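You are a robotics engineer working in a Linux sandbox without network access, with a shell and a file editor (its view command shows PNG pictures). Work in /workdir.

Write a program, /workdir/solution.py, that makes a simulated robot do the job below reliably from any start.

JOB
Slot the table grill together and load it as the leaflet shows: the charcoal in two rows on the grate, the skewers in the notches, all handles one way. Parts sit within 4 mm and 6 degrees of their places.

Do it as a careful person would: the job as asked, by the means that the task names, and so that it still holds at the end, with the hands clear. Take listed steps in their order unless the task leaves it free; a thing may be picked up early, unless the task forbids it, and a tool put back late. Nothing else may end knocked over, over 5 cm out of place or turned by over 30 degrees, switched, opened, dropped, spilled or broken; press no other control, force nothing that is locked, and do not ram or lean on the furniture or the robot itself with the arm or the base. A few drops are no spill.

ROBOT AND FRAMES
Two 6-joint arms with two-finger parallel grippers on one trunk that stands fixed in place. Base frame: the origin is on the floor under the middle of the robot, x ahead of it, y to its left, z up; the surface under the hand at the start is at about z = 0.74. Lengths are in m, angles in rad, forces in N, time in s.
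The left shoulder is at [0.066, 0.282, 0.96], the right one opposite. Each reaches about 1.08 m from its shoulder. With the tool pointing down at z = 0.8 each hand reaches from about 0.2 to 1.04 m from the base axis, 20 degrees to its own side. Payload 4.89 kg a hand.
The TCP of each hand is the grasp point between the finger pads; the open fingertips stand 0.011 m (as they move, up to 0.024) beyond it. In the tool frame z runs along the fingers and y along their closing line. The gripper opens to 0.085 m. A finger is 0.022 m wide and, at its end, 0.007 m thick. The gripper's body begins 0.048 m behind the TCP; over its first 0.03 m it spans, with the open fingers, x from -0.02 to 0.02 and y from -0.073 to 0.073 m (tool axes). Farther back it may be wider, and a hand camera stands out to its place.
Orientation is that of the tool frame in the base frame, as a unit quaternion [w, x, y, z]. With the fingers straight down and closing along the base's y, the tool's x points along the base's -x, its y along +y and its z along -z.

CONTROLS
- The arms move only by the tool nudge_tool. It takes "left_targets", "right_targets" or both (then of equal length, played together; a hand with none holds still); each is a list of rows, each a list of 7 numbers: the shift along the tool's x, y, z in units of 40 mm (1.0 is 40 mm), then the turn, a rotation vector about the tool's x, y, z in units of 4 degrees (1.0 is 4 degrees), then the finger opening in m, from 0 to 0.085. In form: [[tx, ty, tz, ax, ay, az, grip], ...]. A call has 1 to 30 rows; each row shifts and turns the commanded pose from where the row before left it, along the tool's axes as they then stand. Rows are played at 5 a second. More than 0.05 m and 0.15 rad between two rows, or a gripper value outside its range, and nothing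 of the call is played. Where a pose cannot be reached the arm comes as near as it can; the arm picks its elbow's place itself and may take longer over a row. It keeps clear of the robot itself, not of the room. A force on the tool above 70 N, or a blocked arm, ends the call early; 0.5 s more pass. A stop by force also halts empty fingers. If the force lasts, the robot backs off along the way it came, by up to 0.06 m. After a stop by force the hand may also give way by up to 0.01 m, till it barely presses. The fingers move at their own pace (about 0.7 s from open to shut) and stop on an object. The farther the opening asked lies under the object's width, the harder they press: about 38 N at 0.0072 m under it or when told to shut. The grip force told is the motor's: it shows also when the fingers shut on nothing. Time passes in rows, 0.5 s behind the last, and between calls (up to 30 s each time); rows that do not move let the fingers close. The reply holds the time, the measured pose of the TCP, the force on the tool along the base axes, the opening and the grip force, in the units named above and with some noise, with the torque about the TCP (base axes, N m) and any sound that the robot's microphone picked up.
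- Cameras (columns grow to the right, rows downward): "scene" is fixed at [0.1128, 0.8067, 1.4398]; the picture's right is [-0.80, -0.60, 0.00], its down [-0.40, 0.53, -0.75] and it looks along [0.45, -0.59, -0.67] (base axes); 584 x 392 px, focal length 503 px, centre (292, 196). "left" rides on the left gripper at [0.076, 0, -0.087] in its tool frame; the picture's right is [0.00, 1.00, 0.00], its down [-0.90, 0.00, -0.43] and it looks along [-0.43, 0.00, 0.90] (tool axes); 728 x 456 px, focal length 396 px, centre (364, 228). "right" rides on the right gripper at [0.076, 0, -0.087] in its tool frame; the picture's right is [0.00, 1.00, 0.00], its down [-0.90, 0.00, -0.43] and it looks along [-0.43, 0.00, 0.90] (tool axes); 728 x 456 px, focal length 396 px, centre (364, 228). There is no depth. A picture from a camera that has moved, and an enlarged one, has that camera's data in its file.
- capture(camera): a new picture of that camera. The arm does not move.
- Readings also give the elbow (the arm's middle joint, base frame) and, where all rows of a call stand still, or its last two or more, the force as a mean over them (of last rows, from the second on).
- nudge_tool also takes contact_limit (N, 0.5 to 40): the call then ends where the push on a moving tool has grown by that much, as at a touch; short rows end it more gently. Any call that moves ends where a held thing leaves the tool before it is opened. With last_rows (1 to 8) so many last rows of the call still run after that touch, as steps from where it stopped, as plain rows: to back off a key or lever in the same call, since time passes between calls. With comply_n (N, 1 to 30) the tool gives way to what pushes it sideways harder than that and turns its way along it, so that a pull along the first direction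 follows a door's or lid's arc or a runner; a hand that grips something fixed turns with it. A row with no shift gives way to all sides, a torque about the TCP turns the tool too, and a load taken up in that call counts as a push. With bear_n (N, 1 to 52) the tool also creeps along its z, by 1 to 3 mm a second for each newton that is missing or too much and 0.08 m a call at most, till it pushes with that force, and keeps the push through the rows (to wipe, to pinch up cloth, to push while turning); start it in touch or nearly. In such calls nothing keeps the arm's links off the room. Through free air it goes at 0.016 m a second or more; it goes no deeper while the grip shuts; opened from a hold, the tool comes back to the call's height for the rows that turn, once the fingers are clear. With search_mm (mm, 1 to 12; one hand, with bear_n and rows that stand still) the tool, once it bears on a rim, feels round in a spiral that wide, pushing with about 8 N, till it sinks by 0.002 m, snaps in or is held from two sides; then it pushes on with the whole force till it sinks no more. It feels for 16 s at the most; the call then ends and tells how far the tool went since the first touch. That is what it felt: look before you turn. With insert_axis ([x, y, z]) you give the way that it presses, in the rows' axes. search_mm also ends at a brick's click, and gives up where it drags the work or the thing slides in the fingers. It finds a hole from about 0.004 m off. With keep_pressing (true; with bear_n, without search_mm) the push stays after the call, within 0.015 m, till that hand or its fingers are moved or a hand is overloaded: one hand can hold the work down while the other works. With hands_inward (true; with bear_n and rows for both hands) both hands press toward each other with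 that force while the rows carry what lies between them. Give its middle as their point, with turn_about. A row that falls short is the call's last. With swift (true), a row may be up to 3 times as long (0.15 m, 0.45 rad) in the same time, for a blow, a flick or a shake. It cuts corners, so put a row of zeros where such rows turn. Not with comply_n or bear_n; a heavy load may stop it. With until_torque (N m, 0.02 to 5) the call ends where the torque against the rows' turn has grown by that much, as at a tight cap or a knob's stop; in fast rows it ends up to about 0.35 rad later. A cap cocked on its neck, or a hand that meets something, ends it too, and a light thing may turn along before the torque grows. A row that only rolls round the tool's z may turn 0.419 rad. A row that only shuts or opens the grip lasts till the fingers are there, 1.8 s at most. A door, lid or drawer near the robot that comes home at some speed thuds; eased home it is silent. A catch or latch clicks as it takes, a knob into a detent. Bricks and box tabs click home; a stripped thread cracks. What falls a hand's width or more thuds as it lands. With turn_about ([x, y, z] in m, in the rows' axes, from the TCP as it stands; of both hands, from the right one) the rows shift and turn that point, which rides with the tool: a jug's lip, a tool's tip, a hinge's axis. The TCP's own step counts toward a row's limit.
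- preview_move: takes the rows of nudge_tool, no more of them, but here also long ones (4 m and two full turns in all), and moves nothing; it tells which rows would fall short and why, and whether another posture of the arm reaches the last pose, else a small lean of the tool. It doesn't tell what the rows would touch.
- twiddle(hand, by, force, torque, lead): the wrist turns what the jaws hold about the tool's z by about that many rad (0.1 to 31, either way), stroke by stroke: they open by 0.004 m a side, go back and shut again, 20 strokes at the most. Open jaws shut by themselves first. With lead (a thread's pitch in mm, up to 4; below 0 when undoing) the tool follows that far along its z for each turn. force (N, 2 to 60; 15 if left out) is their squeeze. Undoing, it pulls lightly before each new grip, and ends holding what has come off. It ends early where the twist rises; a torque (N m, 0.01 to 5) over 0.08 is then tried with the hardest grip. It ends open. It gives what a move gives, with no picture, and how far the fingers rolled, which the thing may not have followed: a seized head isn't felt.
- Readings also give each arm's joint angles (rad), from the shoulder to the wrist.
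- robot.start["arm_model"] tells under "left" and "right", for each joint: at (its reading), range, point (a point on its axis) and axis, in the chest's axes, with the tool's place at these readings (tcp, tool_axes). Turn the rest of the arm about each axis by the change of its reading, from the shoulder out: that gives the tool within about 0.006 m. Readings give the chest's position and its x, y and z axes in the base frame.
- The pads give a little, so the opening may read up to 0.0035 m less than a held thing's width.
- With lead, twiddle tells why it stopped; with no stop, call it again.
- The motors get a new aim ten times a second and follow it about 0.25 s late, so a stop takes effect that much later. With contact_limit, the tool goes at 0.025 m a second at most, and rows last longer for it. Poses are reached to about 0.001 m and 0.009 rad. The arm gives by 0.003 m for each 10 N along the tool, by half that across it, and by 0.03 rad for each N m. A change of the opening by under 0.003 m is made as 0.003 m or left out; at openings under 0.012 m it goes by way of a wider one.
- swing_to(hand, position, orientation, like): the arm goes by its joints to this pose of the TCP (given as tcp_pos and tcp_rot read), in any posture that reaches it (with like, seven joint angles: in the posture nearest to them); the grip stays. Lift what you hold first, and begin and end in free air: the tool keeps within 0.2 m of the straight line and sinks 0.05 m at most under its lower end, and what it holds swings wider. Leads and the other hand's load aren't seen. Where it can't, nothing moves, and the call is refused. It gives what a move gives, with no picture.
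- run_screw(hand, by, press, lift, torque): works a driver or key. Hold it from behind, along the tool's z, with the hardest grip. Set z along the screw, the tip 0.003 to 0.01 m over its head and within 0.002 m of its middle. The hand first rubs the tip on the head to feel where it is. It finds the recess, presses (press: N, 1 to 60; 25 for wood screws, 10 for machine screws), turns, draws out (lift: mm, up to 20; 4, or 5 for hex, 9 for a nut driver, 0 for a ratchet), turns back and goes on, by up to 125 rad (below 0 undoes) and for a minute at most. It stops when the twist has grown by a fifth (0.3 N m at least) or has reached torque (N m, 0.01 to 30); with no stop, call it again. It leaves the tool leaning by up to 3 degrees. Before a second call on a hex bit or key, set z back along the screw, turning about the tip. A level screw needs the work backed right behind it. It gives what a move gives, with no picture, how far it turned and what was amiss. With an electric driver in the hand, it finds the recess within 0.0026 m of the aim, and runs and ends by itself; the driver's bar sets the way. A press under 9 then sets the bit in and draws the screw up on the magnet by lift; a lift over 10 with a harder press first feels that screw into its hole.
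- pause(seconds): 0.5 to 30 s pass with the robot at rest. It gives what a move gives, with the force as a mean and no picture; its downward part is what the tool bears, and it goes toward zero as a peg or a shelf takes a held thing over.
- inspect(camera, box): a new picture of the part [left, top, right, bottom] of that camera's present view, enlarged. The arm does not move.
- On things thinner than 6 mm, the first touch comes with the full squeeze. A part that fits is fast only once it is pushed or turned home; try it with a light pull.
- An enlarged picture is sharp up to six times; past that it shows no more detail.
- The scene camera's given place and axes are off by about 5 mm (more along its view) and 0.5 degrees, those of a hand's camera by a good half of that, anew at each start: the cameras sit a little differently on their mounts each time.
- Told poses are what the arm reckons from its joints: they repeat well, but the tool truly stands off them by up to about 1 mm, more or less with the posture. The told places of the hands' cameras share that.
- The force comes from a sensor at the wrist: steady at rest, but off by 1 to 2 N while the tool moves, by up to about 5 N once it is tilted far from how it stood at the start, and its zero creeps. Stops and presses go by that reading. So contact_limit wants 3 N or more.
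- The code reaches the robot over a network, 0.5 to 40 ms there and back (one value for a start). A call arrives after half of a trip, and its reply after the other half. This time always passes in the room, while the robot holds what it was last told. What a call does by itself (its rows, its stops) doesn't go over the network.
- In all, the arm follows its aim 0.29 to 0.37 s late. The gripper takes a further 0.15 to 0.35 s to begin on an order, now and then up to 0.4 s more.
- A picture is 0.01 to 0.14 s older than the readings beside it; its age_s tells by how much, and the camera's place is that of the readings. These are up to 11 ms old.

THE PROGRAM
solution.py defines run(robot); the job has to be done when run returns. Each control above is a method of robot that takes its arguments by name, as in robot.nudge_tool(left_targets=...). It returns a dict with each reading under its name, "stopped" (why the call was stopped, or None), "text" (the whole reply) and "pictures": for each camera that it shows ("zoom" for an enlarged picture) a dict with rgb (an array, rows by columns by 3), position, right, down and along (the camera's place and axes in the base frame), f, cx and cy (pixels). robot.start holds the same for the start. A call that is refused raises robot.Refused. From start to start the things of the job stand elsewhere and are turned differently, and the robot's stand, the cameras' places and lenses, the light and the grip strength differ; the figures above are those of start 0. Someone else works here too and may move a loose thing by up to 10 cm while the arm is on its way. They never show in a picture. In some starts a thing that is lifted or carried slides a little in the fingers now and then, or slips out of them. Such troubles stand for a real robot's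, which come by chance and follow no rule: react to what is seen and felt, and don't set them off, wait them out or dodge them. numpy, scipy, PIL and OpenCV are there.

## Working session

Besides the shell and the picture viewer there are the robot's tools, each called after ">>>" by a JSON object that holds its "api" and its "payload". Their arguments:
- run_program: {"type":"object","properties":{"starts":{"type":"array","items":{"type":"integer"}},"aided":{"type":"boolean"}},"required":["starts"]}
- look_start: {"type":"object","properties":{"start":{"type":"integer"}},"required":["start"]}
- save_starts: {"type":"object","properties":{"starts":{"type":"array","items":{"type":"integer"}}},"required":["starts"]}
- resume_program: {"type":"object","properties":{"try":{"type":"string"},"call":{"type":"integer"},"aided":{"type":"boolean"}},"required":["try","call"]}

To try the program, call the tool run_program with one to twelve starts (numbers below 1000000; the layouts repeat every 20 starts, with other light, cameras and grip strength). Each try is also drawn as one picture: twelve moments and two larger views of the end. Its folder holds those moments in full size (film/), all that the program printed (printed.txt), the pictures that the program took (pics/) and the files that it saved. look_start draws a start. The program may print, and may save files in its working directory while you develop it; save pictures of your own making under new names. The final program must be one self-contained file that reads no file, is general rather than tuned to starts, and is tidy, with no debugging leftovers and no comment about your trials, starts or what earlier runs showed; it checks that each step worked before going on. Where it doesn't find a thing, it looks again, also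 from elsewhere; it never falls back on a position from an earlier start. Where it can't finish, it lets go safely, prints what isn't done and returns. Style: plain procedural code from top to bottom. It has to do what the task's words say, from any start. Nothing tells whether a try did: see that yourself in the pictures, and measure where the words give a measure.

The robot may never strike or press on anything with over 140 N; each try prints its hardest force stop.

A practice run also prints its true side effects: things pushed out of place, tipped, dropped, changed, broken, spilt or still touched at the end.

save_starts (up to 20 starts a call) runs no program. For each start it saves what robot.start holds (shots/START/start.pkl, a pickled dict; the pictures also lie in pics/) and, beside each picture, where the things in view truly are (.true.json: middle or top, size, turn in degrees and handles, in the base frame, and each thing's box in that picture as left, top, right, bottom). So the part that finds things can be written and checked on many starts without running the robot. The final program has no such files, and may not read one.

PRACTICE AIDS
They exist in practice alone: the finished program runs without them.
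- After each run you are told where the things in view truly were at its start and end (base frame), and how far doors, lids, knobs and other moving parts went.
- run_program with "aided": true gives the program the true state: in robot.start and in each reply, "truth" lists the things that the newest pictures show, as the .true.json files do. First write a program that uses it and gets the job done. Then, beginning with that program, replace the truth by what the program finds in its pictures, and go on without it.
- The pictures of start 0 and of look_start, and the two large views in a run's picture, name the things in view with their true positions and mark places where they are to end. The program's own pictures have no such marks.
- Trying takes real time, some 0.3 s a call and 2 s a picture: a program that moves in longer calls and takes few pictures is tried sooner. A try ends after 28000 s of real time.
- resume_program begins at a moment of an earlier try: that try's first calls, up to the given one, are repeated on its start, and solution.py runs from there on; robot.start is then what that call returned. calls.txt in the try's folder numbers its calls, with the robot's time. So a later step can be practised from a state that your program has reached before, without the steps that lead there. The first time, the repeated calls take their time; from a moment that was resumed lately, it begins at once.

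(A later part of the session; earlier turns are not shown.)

>>> {"api": "run_program", "payload": {"starts": [1,2,3,4,5,6,7,8,10,13,15,20], "aided": true}}

```text
start 1: the program ran to its end; ended at 398 s after 318 calls; force stops 0; side effects: grill skewer broken; picture: runs/009_start1/film.png
truly, at the start (base frame, m): grill base middle [0.609, -0.013, 0.753], turned -92.0 degrees; green end plate middle [0.648, 0.285, 0.794], turned -90.0 degrees; notched side plate middle [0.716, 0.285, 0.789], turned -90.0 degrees; green end plate middle [0.614, 0.285, 0.794], turned -90.0 degrees; notched side plate middle [0.682, 0.285, 0.789], turned -90.0 degrees; ash pan middle [0.547, 0.285, 0.758], turned -90.0 degrees; fire grate middle [0.444, 0.285, 0.771], turned -90.0 degrees; charcoal cube middle [0.373, -0.024, 0.752], turned -37.0 degrees; charcoal cube middle [0.424, 0.008, 0.756], turned -88.0 degrees; charcoal cube middle [0.424, -0.048, 0.756], turned -92.0 degrees; charcoal cube middle [0.389, -0.232, 0.752], turned 149.0 degrees; charcoal cube middle [0.422, 0.08, 0.756], turned -163.0 degrees; charcoal cube middle [0.474, 0.008, 0.756], turned -93.0 degrees; charcoal cube middle [0.474, -0.048, 0.756], turned -86.0 degrees; charcoal cube middle [0.474, -0.104, 0.756], turned -90.0 degrees; beef skewer middle [0.565, -0.215, 0.76], turned -90.0 degrees
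truly, at the end (base frame, m): grill base middle [0.609, -0.013, 0.753], turned -92.0 degrees; green end plate middle [0.613, 0.099, 0.792], turned 178.0 degrees; notched side plate middle [0.559, -0.011, 0.807], turned -92.0 degrees; green end plate middle [0.605, -0.125, 0.792], turned 178.0 degrees; notched side plate middle [0.658, -0.015, 0.807], turned -92.0 degrees; ash pan middle [0.608, -0.013, 0.76], turned -92.0 degrees; charcoal cube middle [0.625, -0.076, 0.788], turned -2.0 degrees; charcoal cube middle [0.593, 0.053, 0.788], turned -92.0 degrees; charcoal cube middle [0.591, -0.034, 0.788], turned -92.0 degrees; beef skewer middle [0.589, 0.078, 0.835], turned -92.0 degrees; beef skewer middle [0.566, -0.259, 0.76], turned -90.0 degrees; beef skewer middle [0.566, -0.303, 0.76], turned -90.0 degrees; beef skewer middle [0.565, -0.347, 0.76], turned -90.0 degrees; beef skewer middle [0.565, -0.391, 0.76], turned -90.0 degrees; beef skewer middle [0.485, -0.537, 0.752], turned -79.0 degrees; skewer platter middle [0.569, -0.325, 0.753], turned -90.0 degrees

start 2: the program ran to its end; ended at 393 s after 310 calls; force stops 0; side effects: none; picture: runs/009_start2/film.png
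truly, at the start (base frame, m): grill base middle [0.659, 0.13, 0.753], turned -90.0 degrees; green end plate middle [0.698, 0.435, 0.794], turned -90.0 degrees; notched side plate middle [0.766, 0.435, 0.789], turned -90.0 degrees; green end plate middle [0.664, 0.435, 0.794], turned -90.0 degrees; notched side plate middle [0.732, 0.435, 0.789], turned -90.0 degrees; ash pan middle [0.597, 0.435, 0.758], turned -90.0 degrees; fire grate middle [0.494, 0.435, 0.771], turned -90.0 degrees; charcoal cube middle [0.559, 0.265, 0.752], turned 94.0 degrees; charcoal cube middle [0.474, 0.158, 0.756], turned -88.0 degrees; charcoal cube middle [0.474, 0.102, 0.756], turned -92.0 degrees; charcoal cube middle [0.427, -0.016, 0.752], turned 94.0 degrees; charcoal cube middle [0.771, 0.091, 0.752], turned -21.0 degrees; charcoal cube middle [0.524, 0.158, 0.756], turned -93.0 degrees; charcoal cube middle [0.524, 0.102, 0.756], turned -86.0 degrees; charcoal cube middle [0.425, 0.242, 0.752], turned 1.0 degrees; beef skewer middle [0.619, -0.07, 0.76], turned -89.0 degrees
truly, at the end (base frame, m): grill base middle [0.659, 0.13, 0.753], turned -90.0 degrees; green end plate middle [0.66, 0.244, 0.793], turned 180.0 degrees; notched side plate middle [0.608, 0.135, 0.829], turned -91.0 degrees; green end plate middle [0.662, 0.02, 0.799], turned -180.0 degrees; notched side plate middle [0.709, 0.135, 0.832], turned -90.0 degrees; ash pan middle [0.658, 0.13, 0.76], turned -90.0 degrees; fire grate middle [0.496, 0.434, 0.771], turned -91.0 degrees; charcoal cube middle [0.677, 0.065, 0.766], turned 90.0 degrees; charcoal cube middle [0.68, 0.194, 0.766], turned -90.0 degrees; charcoal cube middle [0.678, 0.11, 0.766], turned -101.0 degrees; charcoal cube middle [0.65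, 0.083, 0.766], turned 4.0 degrees; charcoal cube middle [0.638, 0.196, 0.766], turned -90.0 degrees; charcoal cube middle [0.654, 0.122, 0.766], turned -105.0 degrees; charcoal cube middle [0.634, 0.166, 0.766], turned 27.0 degrees; beef skewer middle [0.597, -0.023, 0.808], turned 176.0 degrees; beef skewer middle [0.454, -0.157, 0.752], turned -168.0 degrees

start 3: the program ran to its end; ended at 389 s after 315 calls; force stops 0; side effects: grill skewer broken; picture: runs/009_start3/film.png
truly, at the start (base frame, m): grill base middle [0.611, -0.016, 0.753], turned -85.0 degrees; green end plate middle [0.645, 0.29, 0.794], turned -88.0 degrees; notched side plate middle [0.713, 0.292, 0.789], turned -88.0 degrees; green end plate middle [0.611, 0.288, 0.794], turned -88.0 degrees; notched side plate middle [0.679, 0.291, 0.789], turned -88.0 degrees; ash pan middle [0.544, 0.286, 0.758], turned -88.0 degrees; fire grate middle [0.428, 0.327, 0.771], turned 94.0 degrees; charcoal cube middle [0.438, 0.117, 0.752], turned 2.0 degrees; charcoal cube middle [0.427, 0.007, 0.756], turned -89.0 degrees; charcoal cube middle [0.426, -0.049, 0.756], turned -93.0 degrees; charcoal cube middle [0.425, -0.105, 0.756], turned -86.0 degrees; charcoal cube middle [0.478, 0.062, 0.756], turned -90.0 degrees; charcoal cube middle [0.477, 0.006, 0.756], turned -94.0 degrees; charcoal cube middle [0.476, -0.05, 0.756], turned -87.0 degrees; charcoal cube middle [0.389, -0.179, 0.752], turned 88.0 degrees; beef skewer middle [0.566, -0.215, 0.76], turned -90.0 degrees
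truly, at the end (base frame, m): grill base middle [0.63, -0.003, 0.753], turned -77.0 degrees; green end plate middle [0.605, 0.108, 0.793], turned -167.0 degrees; notched side plate middle [0.582, -0.011, 0.812], turned -76.0 degrees; green end plate middle [0.66, -0.108, 0.799], turned -167.0 degrees; notched side plate middle [0.679, 0.014, 0.825], turned -77.0 degrees; ash pan middle [0.631, -0.002, 0.76], turned -75.0 degrees; fire grate middle [0.427, 0.328, 0.771], turned 94.0 degrees; charcoal cube middle [0.671, -0.059, 0.766], turned 28.0 degrees; charcoal cube middle [0.632, 0.064, 0.766], turned -74.0 degrees; charcoal cube middle [0.656, -0.018, 0.766], turned -75.0 degrees; charcoal cube middle [0.644, 0.024, 0.766], turned -81.0 degrees; charcoal cube middle [0.625, -0.072, 0.766], turned -81.0 degrees; charcoal cube middle [0.601, 0.056, 0.766], turned -69.0 degrees; charcoal cube middle [0.624, -0.025, 0.766], turned -72.0 degrees; charcoal cube middle [0.608, 0.012, 0.766], turned 102.0 degrees; beef skewer middle [0.598, 0.066, 0.847], turned -92.0 degrees

start 4: the program ran to its end; ended at 390 s after 305 calls; force stops 0; side effects: none; picture: runs/009_start4/film.png
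truly, at the start (base frame, m): grill base middle [0.603, -0.029, 0.753], turned -91.0 degrees; green end plate middle [0.643, 0.285, 0.794], turned -88.0 degrees; notched side plate middle [0.711, 0.287, 0.789], turned -88.0 degrees; green end plate middle [0.609, 0.284, 0.794], turned -88.0 degrees; notched side plate middle [0.677, 0.286, 0.789], turned -88.0 degrees; ash pan middle [0.542, 0.281, 0.758], turned -88.0 degrees; fire grate middle [0.439, 0.278, 0.771], turned -88.0 degrees; charcoal cube middle [0.735, 0.021, 0.752], turned 140.0 degrees; charcoal cube middle [0.42, 0.013, 0.756], turned -90.0 degrees; charcoal cube middle [0.418, -0.043, 0.756], turned -94.0 degrees; charcoal cube middle [0.456, -0.158, 0.752], turned 100.0 degrees; charcoal cube middle [0.473, 0.067, 0.756], turned -91.0 degrees; charcoal cube middle [0.47, 0.011, 0.756], turned -95.0 degrees; charcoal cube middle [0.468, -0.045, 0.756], turned -88.0 degrees; charcoal cube middle [0.383, -0.296, 0.752], turned -68.0 degrees; beef skewer middle [0.566, -0.215, 0.76], turned -90.0 degrees
truly, at the end (base frame, m): grill base middle [0.603, -0.029, 0.753], turned -91.0 degrees; green end plate middle [0.605, 0.083, 0.792], turned 179.0 degrees; notched side plate middle [0.711, 0.288, 0.789], turned -87.0 degrees; green end plate middle [0.6, -0.141, 0.792], turned 179.0 degrees; notched side plate middle [0.653, -0.03, 0.807], turned -91.0 degrees; ash pan middle [0.602, -0.029, 0.76], turned -91.0 degrees; fire grate middle [0.603, -0.03, 0.777], turned -91.0 degrees; charcoal cube middle [0.62, -0.093, 0.788], turned 179.0 degrees; charcoal cube middle [0.621, -0.049, 0.788], turned -91.0 degrees; charcoal cube middle [0.622, -0.006, 0.788], turned 89.0 degrees; charcoal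 cube middle [0.583, -0.092, 0.788], turned -91.0 degrees; charcoal cube middle [0.587, 0.037, 0.788], turned -91.0 degrees; charcoal cube middle [0.585, -0.051, 0.788], turned -91.0 degrees; charcoal cube middle [0.585, -0.007, 0.788], turned -92.0 degrees; beef skewer middle [0.582, 0.062, 0.813], turned -97.0 degrees; beef skewer middle [0.566, -0.259, 0.76], turned -90.0 degrees

start 5: the program ran to its end; ended at 408 s after 316 calls; force stops 0; side effects: none; picture: runs/009_start5/film.png
truly, at the start (base frame, m): grill base middle [0.765, 0.086, 0.753], turned -88.0 degrees; green end plate middle [0.798, 0.385, 0.794], turned -90.0 degrees; notched side plate middle [0.866, 0.385, 0.789], turned -90.0 degrees; green end plate middle [0.764, 0.385, 0.794], turned -90.0 degrees; notched side plate middle [0.832, 0.385, 0.789], turned -90.0 degrees; ash pan middle [0.697, 0.385, 0.758], turned -90.0 degrees; fire grate middle [0.594, 0.385, 0.771], turned -90.0 degrees; charcoal cube middle [0.569, -0.012, 0.756], turned 37.0 degrees; charcoal cube middle [0.576, 0.108, 0.756], turned -89.0 degrees; charcoal cube middle [0.575, 0.052, 0.756], turned -93.0 degrees; charcoal cube middle [0.525, 0.111, 0.752], turned -46.0 degrees; charcoal cube middle [0.527, 0.216, 0.752], turned 93.0 degrees; charcoal cube middle [0.626, 0.108, 0.756], turned -94.0 degrees; charcoal cube middle [0.625, 0.052, 0.756], turned -87.0 degrees; charcoal cube middle [0.625, -0.004, 0.756], turned -91.0 degrees; beef skewer middle [0.725, -0.115, 0.76], turned -93.0 degrees
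truly, at the end (base frame, m): grill base middle [0.765, 0.086, 0.753], turned -88.0 degrees; green end plate middle [0.761, 0.198, 0.792], turned -178.0 degrees; notched side plate middle [0.716, 0.084, 0.807], turned -88.0 degrees; green end plate middle [0.769, -0.026, 0.792], turned -178.0 degrees; notched side plate middle [0.815, 0.087, 0.807], turned -88.0 degrees; ash pan middle [0.765, 0.086, 0.76], turned -88.0 degrees; fire grate middle [0.766, 0.084, 0.777], turned -88.0 degrees; charcoal cube middle [0.786, 0.022, 0.788], turned 2.0 degrees; charcoal cube middle [0.781, 0.153, 0.788], turned -87.0 degrees; charcoal cube middle [0.784, 0.064, 0.788], turned -88.0 degrees; charcoal cube middle [0.783, 0.109, 0.788], turned -88.0 degrees; charcoal cube middle [0.748, 0.021, 0.788], turned 92.0 degrees; charcoal cube middle [0.745, 0.15, 0.788], turned -88.0 degrees; charcoal cube middle [0.748, 0.064, 0.788], turned -88.0 degrees; charcoal cube middle [0.746, 0.107, 0.788], turned -88.0 degrees; beef skewer middle [0.737, 0.175, 0.835], turned -88.0 degrees

start 6: the program ran to its end; ended at 365 s after 286 calls; force stops 0; side effects: none; picture: runs/009_start6/film.png
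truly, at the start (base frame, m): grill base middle [0.609, -0.02, 0.753], turned -90.0 degrees; green end plate middle [0.648, 0.285, 0.794], turned -90.0 degrees; notched side plate middle [0.716, 0.285, 0.789], turned -90.0 degrees; green end plate middle [0.614, 0.285, 0.794], turned -90.0 degrees; notched side plate middle [0.682, 0.285, 0.789], turned -90.0 degrees; ash pan middle [0.547, 0.285, 0.758], turned -90.0 degrees; fire grate middle [0.444, 0.285, 0.771], turned -90.0 degrees; charcoal cube middle [0.453, 0.089, 0.756], turned -79.0 degrees; charcoal cube middle [0.424, 0.02, 0.756], turned -92.0 degrees; charcoal cube middle [0.42, -0.036, 0.756], turned -96.0 degrees; charcoal cube middle [0.368, -0.225, 0.752], turned -111.0 degrees; charcoal cube middle [0.746, 0.028, 0.752], turned -2.0 degrees; charcoal cube middle [0.474, 0.016, 0.756], turned -97.0 degrees; charcoal cube middle [0.47, -0.04, 0.756], turned -90.0 degrees; charcoal cube middle [0.384, -0.153, 0.752], turned -84.0 degrees; beef skewer middle [0.565, -0.215, 0.76], turned -90.0 degrees
truly, at the end (base frame, m): grill base middle [0.609, -0.02, 0.753], turned -90.0 degrees; green end plate middle [0.609, 0.092, 0.792], turned 180.0 degrees; notched side plate middle [0.56, -0.02, 0.808], turned -90.0 degrees; green end plate middle [0.61, -0.132, 0.793], turned 180.0 degrees; notched side plate middle [0.66, -0.02, 0.808], turned -90.0 degrees; ash pan middle [0.544, 0.286, 0.758], turned -90.0 degrees; fire grate middle [0.609, -0.02, 0.773], turned -90.0 degrees; charcoal cube middle [0.627, -0.083, 0.784], turned -90.0 degrees; charcoal cube middle [0.627, 0.047, 0.784], turned -91.0 degrees; charcoal cube middle [0.627, -0.038, 0.784], turned -90.0 degrees; charcoal cube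 middle [0.626, 0.004, 0.784], turned -90.0 degrees; charcoal cube middle [0.745, 0.028, 0.752], turned -2.0 degrees; beef skewer middle [0.508, -0.101, 0.755], turned -165.0 degrees; beef skewer middle [0.565, -0.258, 0.76], turned -90.0 degrees; beef skewer middle [0.565, -0.302, 0.76], turned -90.0 degrees; beef skewer middle [0.565, -0.346, 0.76], turned -90.0 degrees

start 7: the program ran to its end; ended at 420 s after 329 calls; force stops 0; side effects: none; picture: runs/009_start7/film.png
truly, at the start (base frame, m): grill base middle [0.722, -0.021, 0.753], turned -98.0 degrees; green end plate middle [0.748, 0.285, 0.794], turned -90.0 degrees; notched side plate middle [0.816, 0.285, 0.789], turned -90.0 degrees; green end plate middle [0.714, 0.285, 0.794], turned -90.0 degrees; notched side plate middle [0.782, 0.285, 0.789], turned -90.0 degrees; ash pan middle [0.647, 0.285, 0.758], turned -90.0 degrees; fire grate middle [0.544, 0.285, 0.771], turned -90.0 degrees; charcoal cube middle [0.488, -0.259, 0.752], turned -71.0 degrees; charcoal cube middle [0.524, 0.008, 0.756], turned -88.0 degrees; charcoal cube middle [0.524, -0.048, 0.756], turned -92.0 degrees; charcoal cube middle [0.571, 0.076, 0.756], turned 84.0 degrees; charcoal cube middle [0.567, -0.09, 0.756], turned 115.0 degrees; charcoal cube middle [0.574, 0.008, 0.756], turned -93.0 degrees; charcoal cube middle [0.574, -0.048, 0.756], turned -86.0 degrees; charcoal cube middle [0.478, -0.019, 0.752], turned 161.0 degrees; beef skewer middle [0.666, -0.215, 0.76], turned -90.0 degrees
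truly, at the end (base frame, m): grill base middle [0.722, -0.021, 0.753], turned -98.0 degrees; green end plate middle [0.741, 0.087, 0.799], turned 172.0 degrees; notched side plate middle [0.673, -0.011, 0.841], turned -98.0 degrees; green end plate middle [0.707, -0.134, 0.794], turned 172.0 degrees; notched side plate middle [0.772, -0.032, 0.825], turned -98.0 degrees; ash pan middle [0.722, -0.021, 0.76], turned -98.0 degrees; fire grate middle [0.724, -0.019, 0.777], turned -98.0 degrees; charcoal cube middle [0.733, -0.085, 0.788], turned -97.0 degrees; charcoal cube middle [0.749, 0.041, 0.788], turned -97.0 degrees; charcoal cube middle [0.737, -0.045, 0.788], turned -98.0 degrees; charcoal cube middle [0.743, -0.002, 0.788], turned 82.0 degrees; charcoal cube middle [0.696, -0.082, 0.788], turned 82.0 degrees; charcoal cube middle [0.713, 0.046, 0.788], turned -98.0 degrees; charcoal cube middle [0.701, -0.041, 0.788], turned -98.0 degrees; charcoal cube middle [0.707, 0.002, 0.788], turned 172.0 degrees; beef skewer middle [0.703, 0.075, 0.872], turned -96.0 degrees

start 8: the program ran to its end; ended at 409 s after 326 calls; force stops 0; side effects: none; picture: runs/009_start8/film.png
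truly, at the start (base frame, m): grill base middle [0.661, 0.025, 0.753], turned -91.0 degrees; green end plate middle [0.698, 0.335, 0.794], turned -90.0 degrees; notched side plate middle [0.766, 0.335, 0.789], turned -90.0 degrees; green end plate middle [0.664, 0.335, 0.794], turned -90.0 degrees; notched side plate middle [0.732, 0.335, 0.789], turned -90.0 degrees; ash pan middle [0.597, 0.335, 0.758], turned -90.0 degrees; fire grate middle [0.494, 0.335, 0.771], turned -90.0 degrees; charcoal cube middle [0.518, 0.108, 0.756], turned 23.0 degrees; charcoal cube middle [0.474, 0.058, 0.756], turned -88.0 degrees; charcoal cube middle [0.474, 0.002, 0.756], turned -92.0 degrees; charcoal cube middle [0.474, -0.054, 0.756], turned -85.0 degrees; charcoal cube middle [0.425, 0.144, 0.752], turned 8.0 degrees; charcoal cube middle [0.524, 0.058, 0.756], turned -93.0 degrees; charcoal cube middle [0.524, 0.002, 0.756], turned -86.0 degrees; charcoal cube middle [0.443, -0.121, 0.752], turned 111.0 degrees; beef skewer middle [0.421, -0.296, 0.752], turned -179.0 degrees
truly, at the end (base frame, m): grill base middle [0.66, 0.026, 0.753], turned -90.0 degrees; green end plate middle [0.662, 0.135, 0.799], turned 180.0 degrees; notched side plate middle [0.609, 0.047, 0.818], turned -89.0 degrees; green end plate middle [0.659, -0.088, 0.793], turned -180.0 degrees; notched side plate middle [0.709, 0.021, 0.825], turned -90.0 degrees; ash pan middle [0.659, 0.025, 0.76], turned -90.0 degrees; fire grate middle [0.66, 0.023, 0.777], turned -91.0 degrees; charcoal cube middle [0.678, -0.04, 0.788], turned 0.0 degrees; charcoal cube middle [0.643, 0.092, 0.788], turned -91.0 degrees; charcoal cube middle [0.642, 0.004, 0.788], turned -90.0 degrees; beef skewer middle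 [0.421, -0.296, 0.752], turned -179.0 degrees; beef skewer middle [0.616, -0.253, 0.76], turned -90.0 degrees; beef skewer middle [0.616, -0.297, 0.76], turned -90.0 degrees; beef skewer middle [0.616, -0.341, 0.76], turned -90.0 degrees; beef skewer middle [0.611, -0.519, 0.752], turned -41.0 degrees; skewer platter middle [0.619, -0.275, 0.753], turned -90.0 degrees

start 10: the program ran to its end; ended at 403 s after 319 calls; force stops 0; side effects: none; picture: runs/009_start10/film.png
truly, at the start (base frame, m): grill base middle [0.659, -0.02, 0.753], turned -90.0 degrees; green end plate middle [0.698, 0.285, 0.794], turned -90.0 degrees; notched side plate middle [0.766, 0.285, 0.789], turned -90.0 degrees; green end plate middle [0.664, 0.285, 0.794], turned -90.0 degrees; notched side plate middle [0.732, 0.285, 0.789], turned -90.0 degrees; ash pan middle [0.597, 0.285, 0.758], turned -90.0 degrees; fire grate middle [0.494, 0.285, 0.771], turned -90.0 degrees; charcoal cube middle [0.419, -0.155, 0.752], turned -106.0 degrees; charcoal cube middle [0.469, 0.002, 0.756], turned -76.0 degrees; charcoal cube middle [0.48, -0.052, 0.756], turned -80.0 degrees; charcoal cube middle [0.442, -0.26, 0.752], turned -72.0 degrees; charcoal cube middle [0.556, 0.112, 0.752], turned 161.0 degrees; charcoal cube middle [0.518, 0.013, 0.756], turned -81.0 degrees; charcoal cube middle [0.529, -0.042, 0.756], turned -74.0 degrees; charcoal cube middle [0.773, 0.071, 0.752], turned -158.0 degrees; beef skewer middle [0.624, -0.218, 0.76], turned -88.0 degrees
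truly, at the end (base frame, m): grill base middle [0.659, -0.02, 0.753], turned -90.0 degrees; green end plate middle [0.659, 0.092, 0.792], turned 180.0 degrees; notched side plate middle [0.609, -0.019, 0.807], turned -90.0 degrees; green end plate middle [0.659, -0.132, 0.792], turned 180.0 degrees; notched side plate middle [0.71, -0.02, 0.807], turned -90.0 degrees; ash pan middle [0.658, -0.02, 0.76], turned -90.0 degrees; fire grate middle [0.659, -0.018, 0.777], turned -90.0 degrees; charcoal cube middle [0.419, -0.155, 0.752], turned -106.0 degrees; charcoal cube middle [0.641, 0.046, 0.788], turned -89.0 degrees; charcoal cube middle [0.678, -0.038, 0.788], turned -90.0 degrees; charcoal cube middle [0.676, -0.081, 0.788], turned -90.0 degrees; charcoal cube middle [0.64, -0.041, 0.788], turned -180.0 degrees; charcoal cube middle [0.676, 0.05, 0.788], turned -90.0 degrees; charcoal cube middle [0.677, 0.006, 0.788], turned -90.0 degrees; charcoal cube middle [0.641, 0.002, 0.788], turned 179.0 degrees; beef skewer middle [0.635, 0.071, 0.835], turned -90.0 degrees

start 13: the program ran to its end; ended at 349 s after 277 calls; force stops 0; side effects: none; picture: runs/009_start13/film.png
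truly, at the start (base frame, m): grill base middle [0.672, -0.017, 0.753], turned -96.0 degrees; green end plate middle [0.691, 0.291, 0.794], turned -95.0 degrees; notched side plate middle [0.759, 0.286, 0.789], turned -95.0 degrees; green end plate middle [0.657, 0.294, 0.794], turned -95.0 degrees; notched side plate middle [0.725, 0.289, 0.789], turned -95.0 degrees; ash pan middle [0.59, 0.299, 0.758], turned -95.0 degrees; fire grate middle [0.491, 0.381, 0.767], turned 91.0 degrees; charcoal cube middle [0.474, 0.064, 0.756], turned -95.0 degrees; charcoal cube middle [0.474, 0.008, 0.756], turned -88.0 degrees; charcoal cube middle [0.474, -0.048, 0.756], turned -92.0 degrees; charcoal cube middle [0.422, -0.08, 0.752], turned 54.0 degrees; charcoal cube middle [0.424, 0.056, 0.752], turned -128.0 degrees; charcoal cube middle [0.524, 0.008, 0.756], turned -93.0 degrees; charcoal cube middle [0.524, -0.048, 0.756], turned -86.0 degrees; charcoal cube middle [0.525, -0.088, 0.756], turned -86.0 degrees; beef skewer middle [0.636, -0.219, 0.76], turned -94.0 degrees
truly, at the end (base frame, m): grill base middle [0.672, -0.017, 0.753], turned -96.0 degrees; green end plate middle [0.684, 0.094, 0.793], turned 174.0 degrees; notched side plate middle [0.623, -0.012, 0.807], turned -96.0 degrees; green end plate middle [0.661, -0.129, 0.792], turned 174.0 degrees; notched side plate middle [0.722, -0.023, 0.807], turned -96.0 degrees; ash pan middle [0.671, -0.017, 0.76], turned -96.0 degrees; fire grate middle [0.672, -0.02, 0.777], turned 84.0 degrees; charcoal cube middle [0.684, -0.086, 0.788], turned -96.0 degrees; charcoal cube middle [0.697, 0.043, 0.788], turned -95.0 degrees; charcoal cube middle [0.487, 0.038, 0.756], turned -94.0 degrees; charcoal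 cube middle [0.692, -0.001, 0.788], turned 85.0 degrees; charcoal cube middle [0.648, -0.082, 0.788], turned -96.0 degrees; charcoal cube middle [0.66, 0.049, 0.788], turned -96.0 degrees; charcoal cube middle [0.525, -0.057, 0.756], turned -86.0 degrees; charcoal cube middle [0.525, -0.085, 0.756], turned -86.0 degrees; beef skewer middle [0.641, -0.144, 0.812], turned -176.0 degrees

start 15: the program ran to its end; ended at 400 s after 317 calls; force stops 0; side effects: none; picture: runs/009_start15/film.png
truly, at the start (base frame, m): grill base middle [0.619, 0.022, 0.753], turned -93.0 degrees; green end plate middle [0.648, 0.335, 0.794], turned -90.0 degrees; notched side plate middle [0.716, 0.335, 0.789], turned -90.0 degrees; green end plate middle [0.614, 0.335, 0.794], turned -90.0 degrees; notched side plate middle [0.682, 0.335, 0.789], turned -90.0 degrees; ash pan middle [0.547, 0.335, 0.758], turned -90.0 degrees; fire grate middle [0.418, 0.248, 0.767], turned 81.0 degrees; charcoal cube middle [0.369, -0.064, 0.752], turned 90.0 degrees; charcoal cube middle [0.424, 0.058, 0.756], turned -88.0 degrees; charcoal cube middle [0.424, 0.002, 0.756], turned -92.0 degrees; charcoal cube middle [0.424, -0.054, 0.756], turned -85.0 degrees; charcoal cube middle [0.448, 0.111, 0.756], turned 94.0 degrees; charcoal cube middle [0.474, 0.058, 0.756], turned -93.0 degrees; charcoal cube middle [0.474, 0.002, 0.756], turned -86.0 degrees; charcoal cube middle [0.47, -0.043, 0.756], turned 83.0 degrees; beef skewer middle [0.565, -0.165, 0.76], turned -90.0 degrees
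truly, at the end (base frame, m): grill base middle [0.619, 0.022, 0.753], turned -93.0 degrees; green end plate middle [0.625, 0.133, 0.792], turned 177.0 degrees; notched side plate middle [0.57, 0.024, 0.807], turned -93.0 degrees; green end plate middle [0.613, -0.09, 0.792], turned 177.0 degrees; notched side plate middle [0.669, 0.019, 0.807], turned -93.0 degrees; ash pan middle [0.619, 0.021, 0.76], turned -93.0 degrees; fire grate middle [0.619, 0.02, 0.777], turned 87.0 degrees; charcoal cube middle [0.639, 0.085, 0.788], turned -93.0 degrees; charcoal cube middle [0.635, -0.004, 0.788], turned -93.0 degrees; charcoal cube middle [0.638, 0.039, 0.788], turned -93.0 degrees; charcoal cube middle [0.597, -0.041, 0.788], turned 87.0 degrees; charcoal cube middle [0.604, 0.09, 0.788], turned -93.0 degrees; charcoal cube middle [0.6, 0.001, 0.788], turned -93.0 degrees; charcoal cube middle [0.602, 0.043, 0.788], turned 87.0 degrees; beef skewer middle [0.6, 0.112, 0.835], turned -93.0 degrees; beef skewer middle [0.566, -0.209, 0.76], turned -90.0 degrees

start 20: the program ran to its end; ended at 363 s after 293 calls; force stops 0; side effects: none; picture: runs/009_start20/film.png
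truly, at the start (base frame, m): grill base middle [0.601, 0.127, 0.753], turned -87.0 degrees; green end plate middle [0.64, 0.44, 0.794], turned -91.0 degrees; notched side plate middle [0.708, 0.439, 0.789], turned -91.0 degrees; green end plate middle [0.606, 0.441, 0.794], turned -91.0 degrees; notched side plate middle [0.674, 0.439, 0.789], turned -91.0 degrees; ash pan middle [0.539, 0.442, 0.758], turned -91.0 degrees; fire grate middle [0.436, 0.444, 0.771], turned -91.0 degrees; charcoal cube middle [0.451, 0.267, 0.752], turned -69.0 degrees; charcoal cube middle [0.424, 0.158, 0.756], turned -88.0 degrees; charcoal cube middle [0.424, 0.102, 0.756], turned -92.0 degrees; charcoal cube middle [0.373, 0.215, 0.752], turned -129.0 degrees; charcoal cube middle [0.474, 0.158, 0.756], turned -93.0 degrees; charcoal cube middle [0.474, 0.102, 0.756], turned -86.0 degrees; charcoal cube middle [0.371, 0.047, 0.752], turned 161.0 degrees; beef skewer middle [0.588, -0.063, 0.76], turned -93.0 degrees; beef skewer middle [0.586, -0.107, 0.76], turned -93.0 degrees
truly, at the end (base frame, m): grill base middle [0.601, 0.127, 0.753], turned -87.0 degrees; green end plate middle [0.596, 0.239, 0.792], turned -177.0 degrees; notched side plate middle [0.552, 0.124, 0.807], turned -87.0 degrees; green end plate middle [0.607, 0.015, 0.792], turned -177.0 degrees; notched side plate middle [0.652, 0.13, 0.807], turned -87.0 degrees; ash pan middle [0.601, 0.126, 0.76], turned -86.0 degrees; fire grate middle [0.602, 0.126, 0.777], turned -88.0 degrees; charcoal cube middle [0.622, 0.064, 0.788], turned -87.0 degrees; charcoal cube middle [0.616, 0.194, 0.788], turned -87.0 degrees; charcoal cube middle [0.62, 0.109, 0.788], turned -87.0 degrees; charcoal cube middle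 [0.382, -0.124, 0.752], turned 117.0 degrees; charcoal cube middle [0.618, 0.151, 0.788], turned -87.0 degrees; charcoal cube middle [0.586, 0.064, 0.788], turned -88.0 degrees; charcoal cube middle [0.58, 0.193, 0.788], turned -87.0 degrees; charcoal cube middle [0.584, 0.105, 0.788], turned -177.0 degrees; beef skewer middle [0.572, 0.216, 0.835], turned -87.0 degrees
```

```bash
cd /workdir && ls && ls runs | tail -20
```

```text
dev
pics
runs
shots
solution.py
src
start0
tmp
008_start2
008_start20
008_start3
008_start4
008_start5
008_start6
008_start7
008_start8
009_start1
009_start10
009_start13
009_start15
009_start2
009_start20
009_start3
009_start4
009_start5
009_start6
009_start7
009_start8
```

```bash
cd /workdir && cat dev/p2.py
```

```text
import math, numpy as np, cv2, pickle
from scipy.spatial.transform import Rotation
MM = 1e-3
def print(*a):
    open('log.txt', 'a').write(' '.join(str(x) for x in a) + '\n')


# ---------------------------------------------------------------- poses

def pose(position=(0, 0, 0), turn=(0, 0, 0)):
    """4 x 4 pose from a position and a rotation vector."""
    matrix = np.eye(4)
    matrix[:3, :3] = cv2.Rodrigues(np.array(turn, float))[0]
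    matrix[:3, 3] = position
    return matrix


def upright(x, y, z, yaw=0.0):
    return pose((x, y, z), (0, 0, yaw))


def inverse(matrix):
    return np.linalg.inv(matrix)


def carry(matrix, points):
    return np.asarray(points, float) @ matrix[:3, :3].T + matrix[:3, 3]


def shifted(matrix, shift):
    """The pose moved along the base axes."""
    return pose(shift) @ matrix


def turn_of(matrix):
    return Rotation.from_matrix(matrix[:3, :3]).as_rotvec()


def yaw_of(matrix):
    """Heading of a part or of the tool, read from its y axis."""
    return math.atan2(-matrix[0, 1], matrix[1, 1])


def wrap(angle, period=2 * math.pi):
    return (angle + period / 2) % period - period / 2


def unit(vectors):
    vectors = np.asarray(vectors, float)
    return vectors / (np.linalg.norm(vectors, axis=-1, keepdims=True) + 1e-12)


def gap_between(first, second):
    """Distance and angle between two poses."""
    step = inverse(first) @ second
    return np.linalg.norm(step[:3, 3]), np.linalg.norm(turn_of(step))


def tool_down(x, y, z, yaw=0.0, lean=0.0):
    """Tool pose with the fingers down; a lean tips them toward the heading."""
    return upright(x, y, z, yaw) @ pose(turn=(0, math.pi - lean, 0))

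def tip(w): return min(24, 10.6 + math.sqrt(57.06**2 - (w * 500 - 5)**2) - 43.0) * MM
def tool(job, hand):
    r = job['reply']; w, x, y, z = r[hand + '_tcp_rot']
    m = pose(r[hand + '_tcp_pos']); m[:3, :3] = Rotation.from_quat([x, y, z, w]).as_matrix(); return m
def move(job, hand, goals, opening=None, step=0.04, still=1, **options):
    if opening is not None: job['grip'][hand] = opening
    g = job['grip'][hand]; here = tool(job, hand); rows = []
    for goal in (goals if isinstance(goals, list) else [goals]):
        d, a = gap_between(here, goal); n = max(1, math.ceil(max(d / step, a / 0.13)))
        sh = (goal[:3, 3] - here[:3, 3]) / n; tv = turn_of(inverse(here) @ goal) / n
        for i in range(n):
            rows.append([*map(float, here[:3, :3].T @ sh / 0.04), *map(float, tv / math.radians(4)), g])
            here = shifted(here, sh) @ pose(turn=tv)
    rows += [[0] * 6 + [g]] * still
    for i in range(0, len(rows), 30):
        job['reply'] = r = job['robot'].nudge_tool(**{hand + '_targets': rows[i:i + 30]}, **options)
        watch(job, hand, r)
        if r['stopped']: print('   STOP', r['stopped'][11:70], r['clock'], np.round(r[hand + '_tcp_pos'], 4), r[hand + '_force'], r[hand + '_torque']); break
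    extra = [l for l in r['text'].split('\n') if not l.startswith(('left', 'right', 'clock', 'chest'))]
    extra = [e for e in extra if not e.startswith('stopped')]
    if extra: print('   TEXT', extra)
    return r
def watch(job, hand, r):
    pickle.dump((job['reply']['clock'], hand, job.get('doing'), {k: v for k, v in r.items() if k not in ('pictures', 'text')}), open('trace.pkl', 'ab'))
def grip(job, hand, w):
    job['grip'][hand] = w
    job['reply'] = r = job['robot'].nudge_tool(**{hand + '_targets': [[0] * 6 + [w]] * 3}); return r
def exact(job, hand, goal):
    move(job, hand, goal, still=2)
    for i in range(2):
        d, a = gap_between(tool(job, hand), goal)
        if d < 0.0004 and a < 0.004: break
        move(job, hand, goal, still=2)
def truth(job, name, near, cam='scene'):
    r = job['robot'].capture(camera=cam); watch(job, 'pic', r)
    for t in r['truth']:
        pass
    T = [t for t in r['truth'] if t['name'] == name]
    if not T: return None
    return min(T, key=lambda t: np.linalg.norm(np.array(t['centre'])[:2] - np.array(near)[:2]))
def short(t): return t and (t['centre'], t['yaw'], t['tilt'])
def frame(t, z=None):
    c = t['centre']; return upright(c[0], c[1], t['foot_top_z'][0] if z is None else z, wrap(math.radians(t['yaw'] + 90), math.pi))
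def transfer(job, hand, name, t0, hold, w0, target, w1, cam='scene', fr=frame, lift=0.13, limit=12):
    P = fr(t0); G = P @ hold; job['doing'] = name
    move(job, hand, shifted(G, (0, 0, 0.10)), w0)
    t = truth(job, name, t0['centre'], cam)
    if t is None: t = t0; print('  unseen', name)
    if np.linalg.norm(np.subtract(t['centre'], t0['centre'])) > 0.002: print('  MOVED', name, short(t0), short(t))
    P = fr(t); G = P @ hold; move(job, hand, shifted(G, (0, 0, 0.10)), still=0)
    exact(job, hand, shifted(G, (0, 0, 0.045))); move(job, hand, G, step=0.012, contact_limit=10)
    r = grip(job, hand, 0.0); wd = r[hand + '_width']
    f0 = r[hand + '_force']
    H = inverse(tool(job, hand)) @ P
    top = max(P[2, 3], target[2, 3]) + lift
    def rel(tag):
        E = tool(job, hand) @ H; c = carry(E, inverse(P)[:3, :3] @ (np.array(t['centre']) - P[:3, 3]))
        u = truth(job, name, c, cam)
        if u is None: return tag + ' unseen'
        d = tool(job, hand)[:3, :3].T @ (np.array(u['centre']) - c) / MM
        return '%s %s t%s w%.1f' % (tag, np.round(d).astype(int), u['tilt'], job['reply'][hand + '_width'] / MM)
    up = shifted(G, (0, 0, top - P[2, 3])); r = move(job, hand, [shifted(G, (0, 0, 0.02)), up], step=0.025, still=3); a = rel('lifted'); f1 = r[hand + '_force']
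    if r[hand + '_width'] < 0.001: print(name, 'LOST at lift', a); return
    D = target @ inverse(H)
    move(job, hand, shifted(D, (0, 0, top - target[2, 3]))); b = rel('carried')
    if job['reply'][hand + '_width'] < 0.001: print(name, 'LOST at carry', a, b); return
    exact(job, hand, shifted(D, (0, 0, job.get('hover', 0.025)))); c = rel('over')
    if job['reply'][hand + '_width'] < 0.001: print(name, 'LOST over', a, b, c); move(job, hand, shifted(tool(job, hand), (0, 0, 0.10))); return
    r = move(job, hand, shifted(D, (0, 0, -0.002)), step=0.004, still=0, contact_limit=limit)
    dz = (tool(job, hand)[2, 3] - D[2, 3]) / MM
    if name == 'green end plate' and dz > 5:
        for dx in (0.8, -0.8, 1.6, -1.6, 2.4, -2.4):
            D2 = D @ pose((dx * MM, 0, 0))
            move(job, hand, shifted(D2, (0, 0, 0.0135)))
            r = move(job, hand, shifted(D2, (0, 0, -0.002)), step=0.004, still=0, contact_limit=6)
            dz = (tool(job, hand)[2, 3] - D[2, 3]) / MM; print('   retry', dx, round(dz, 1))
            if dz < 5: break
    grip(job, hand, w1); move(job, hand, shifted(tool(job, hand), (0, 0, 0.10)))
    u = truth(job, name, target[:3, 3], cam)
    print(name, 'w %.1f' % (wd / MM), 'F', f1[2], a, b, c, 'dz %.1f' % dz, 'end', u and (np.round(carry(inverse(job['B']), u['centre']) / MM, 1).tolist(), u['yaw'], u['tilt']), 'T %.0f' % r['clock'])
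def run(robot):
    job = dict(robot=robot, reply=robot.start, grip=dict(left=0.085, right=0.085))
    T = robot.start['truth']; by = lambda n: [t for t in T if t['name'] == n]
    tb = by('grill base')[0]; B = job['B'] = frame(tb); bx, by_ = B[:2, 3]
    move(job, 'right', tool_down(0.5, by_ - 0.5, 1.02))
    def base():
        t = truth(job, 'grill base', B[:3, 3])
        t = t or tb
        if short(t) != short(tb): print('  BASE', short(tb), short(t))
        job['B'] = frame(t); return job['B']
    hand = 'left'
    for t, s in zip(sorted(by('green end plate'), key=lambda t: t['centre'][0]), (-1, 1)):
        transfer(job, hand, 'green end plate', t, tool_down(0, 0, 0.085 - 0.025 + tip(0.003), math.pi / 2), 0.022, base() @ upright(0, s * 0.112, 0.010, -math.pi / 2), 0.022, lift=0.11)
    transfer(job, hand, 'ash pan', by('ash pan')[0], tool_down(-0.0415, 0, 0.007 + tip(0.002), math.pi / 2), 0.02, base() @ upright(0, 0, 0.010), 0.014)
    transfer(job, hand, 'fire grate', by('fire grate')[0], tool_down(0, 0, 0.0165 + tip(0.072), math.pi / 2), 0.085, base() @ upright(0, 0, 0.012), 0.085)
    cf = lambda t: upright(*t['centre'][:2], t['centre'][2] - 0.0123, wrap(math.radians(t['yaw']), math.pi / 2))
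    for t, (x, y) in zip(by('charcoal cube'), [(x, y) for x in (18, -18) for y in (-64.5, 64.5, -21.5, 21.5)]):
        transfer(job, hand, 'charcoal cube', t, tool_down(0, 0, 0.015 + tip(0.025)), 0.042, base() @ upright(x * MM, y * MM, 0.034), 0.029, fr=cf, lift=0.09, limit=5)
    job['hover'] = 0.072
    for t, s in zip(sorted(by('notched side plate'), key=lambda t: t['centre'][0]), (1, -1)):
        transfer(job, hand, 'notched side plate', t, tool_down(0, 0, 0.075 - 0.025 + tip(0.003), math.pi / 2), 0.022, base() @ upright(s * 0.05, 0, 0.030), 0.022, lift=0.10, limit=20)
    move(job, 'left', tool_down(0.5, by_ + 0.45, 1.02)); hand = 'right'; job['hover'] = 0.025
    def sf(t):
        return upright(*t['centre'], math.radians(t['yaw'] + 90)) @ pose((0.024, 0, 0))
    for k, y in enumerate((90,)):
        move(job, hand, tool_down(bx - 0.03, by_ - 0.36, 1.0), 0.03)
        S = [t for t in robot.capture(camera='right')['truth'] if t['name'] == 'beef skewer' and t['centre'][2] < 0.8 and abs(t['yaw'] + 90) < 10 and t['centre'][2] > 0.758]
        if not S: break
        t = max(S, key=lambda t: t['centre'][1])
        transfer(job, hand, 'beef skewer', t, tool_down(-0.095, 0, -0.009 + tip(0.014)), 0.028, base() @ upright(0, y * MM, 0.095), 0.024, cam='right', fr=sf, lift=0.05, limit=4)
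    move(job, hand, tool_down(bx - 0.03, by_ - 0.36, 1.0), 0.03)
    return
    r = robot.preview_move(right_targets=[[0, 0, 0, 0, 0, 50, 0.03], [0, 0, -20, 0, 0, 0, 0.03]]); print({k: v for k, v in r.items() if k != 'truth'})
```

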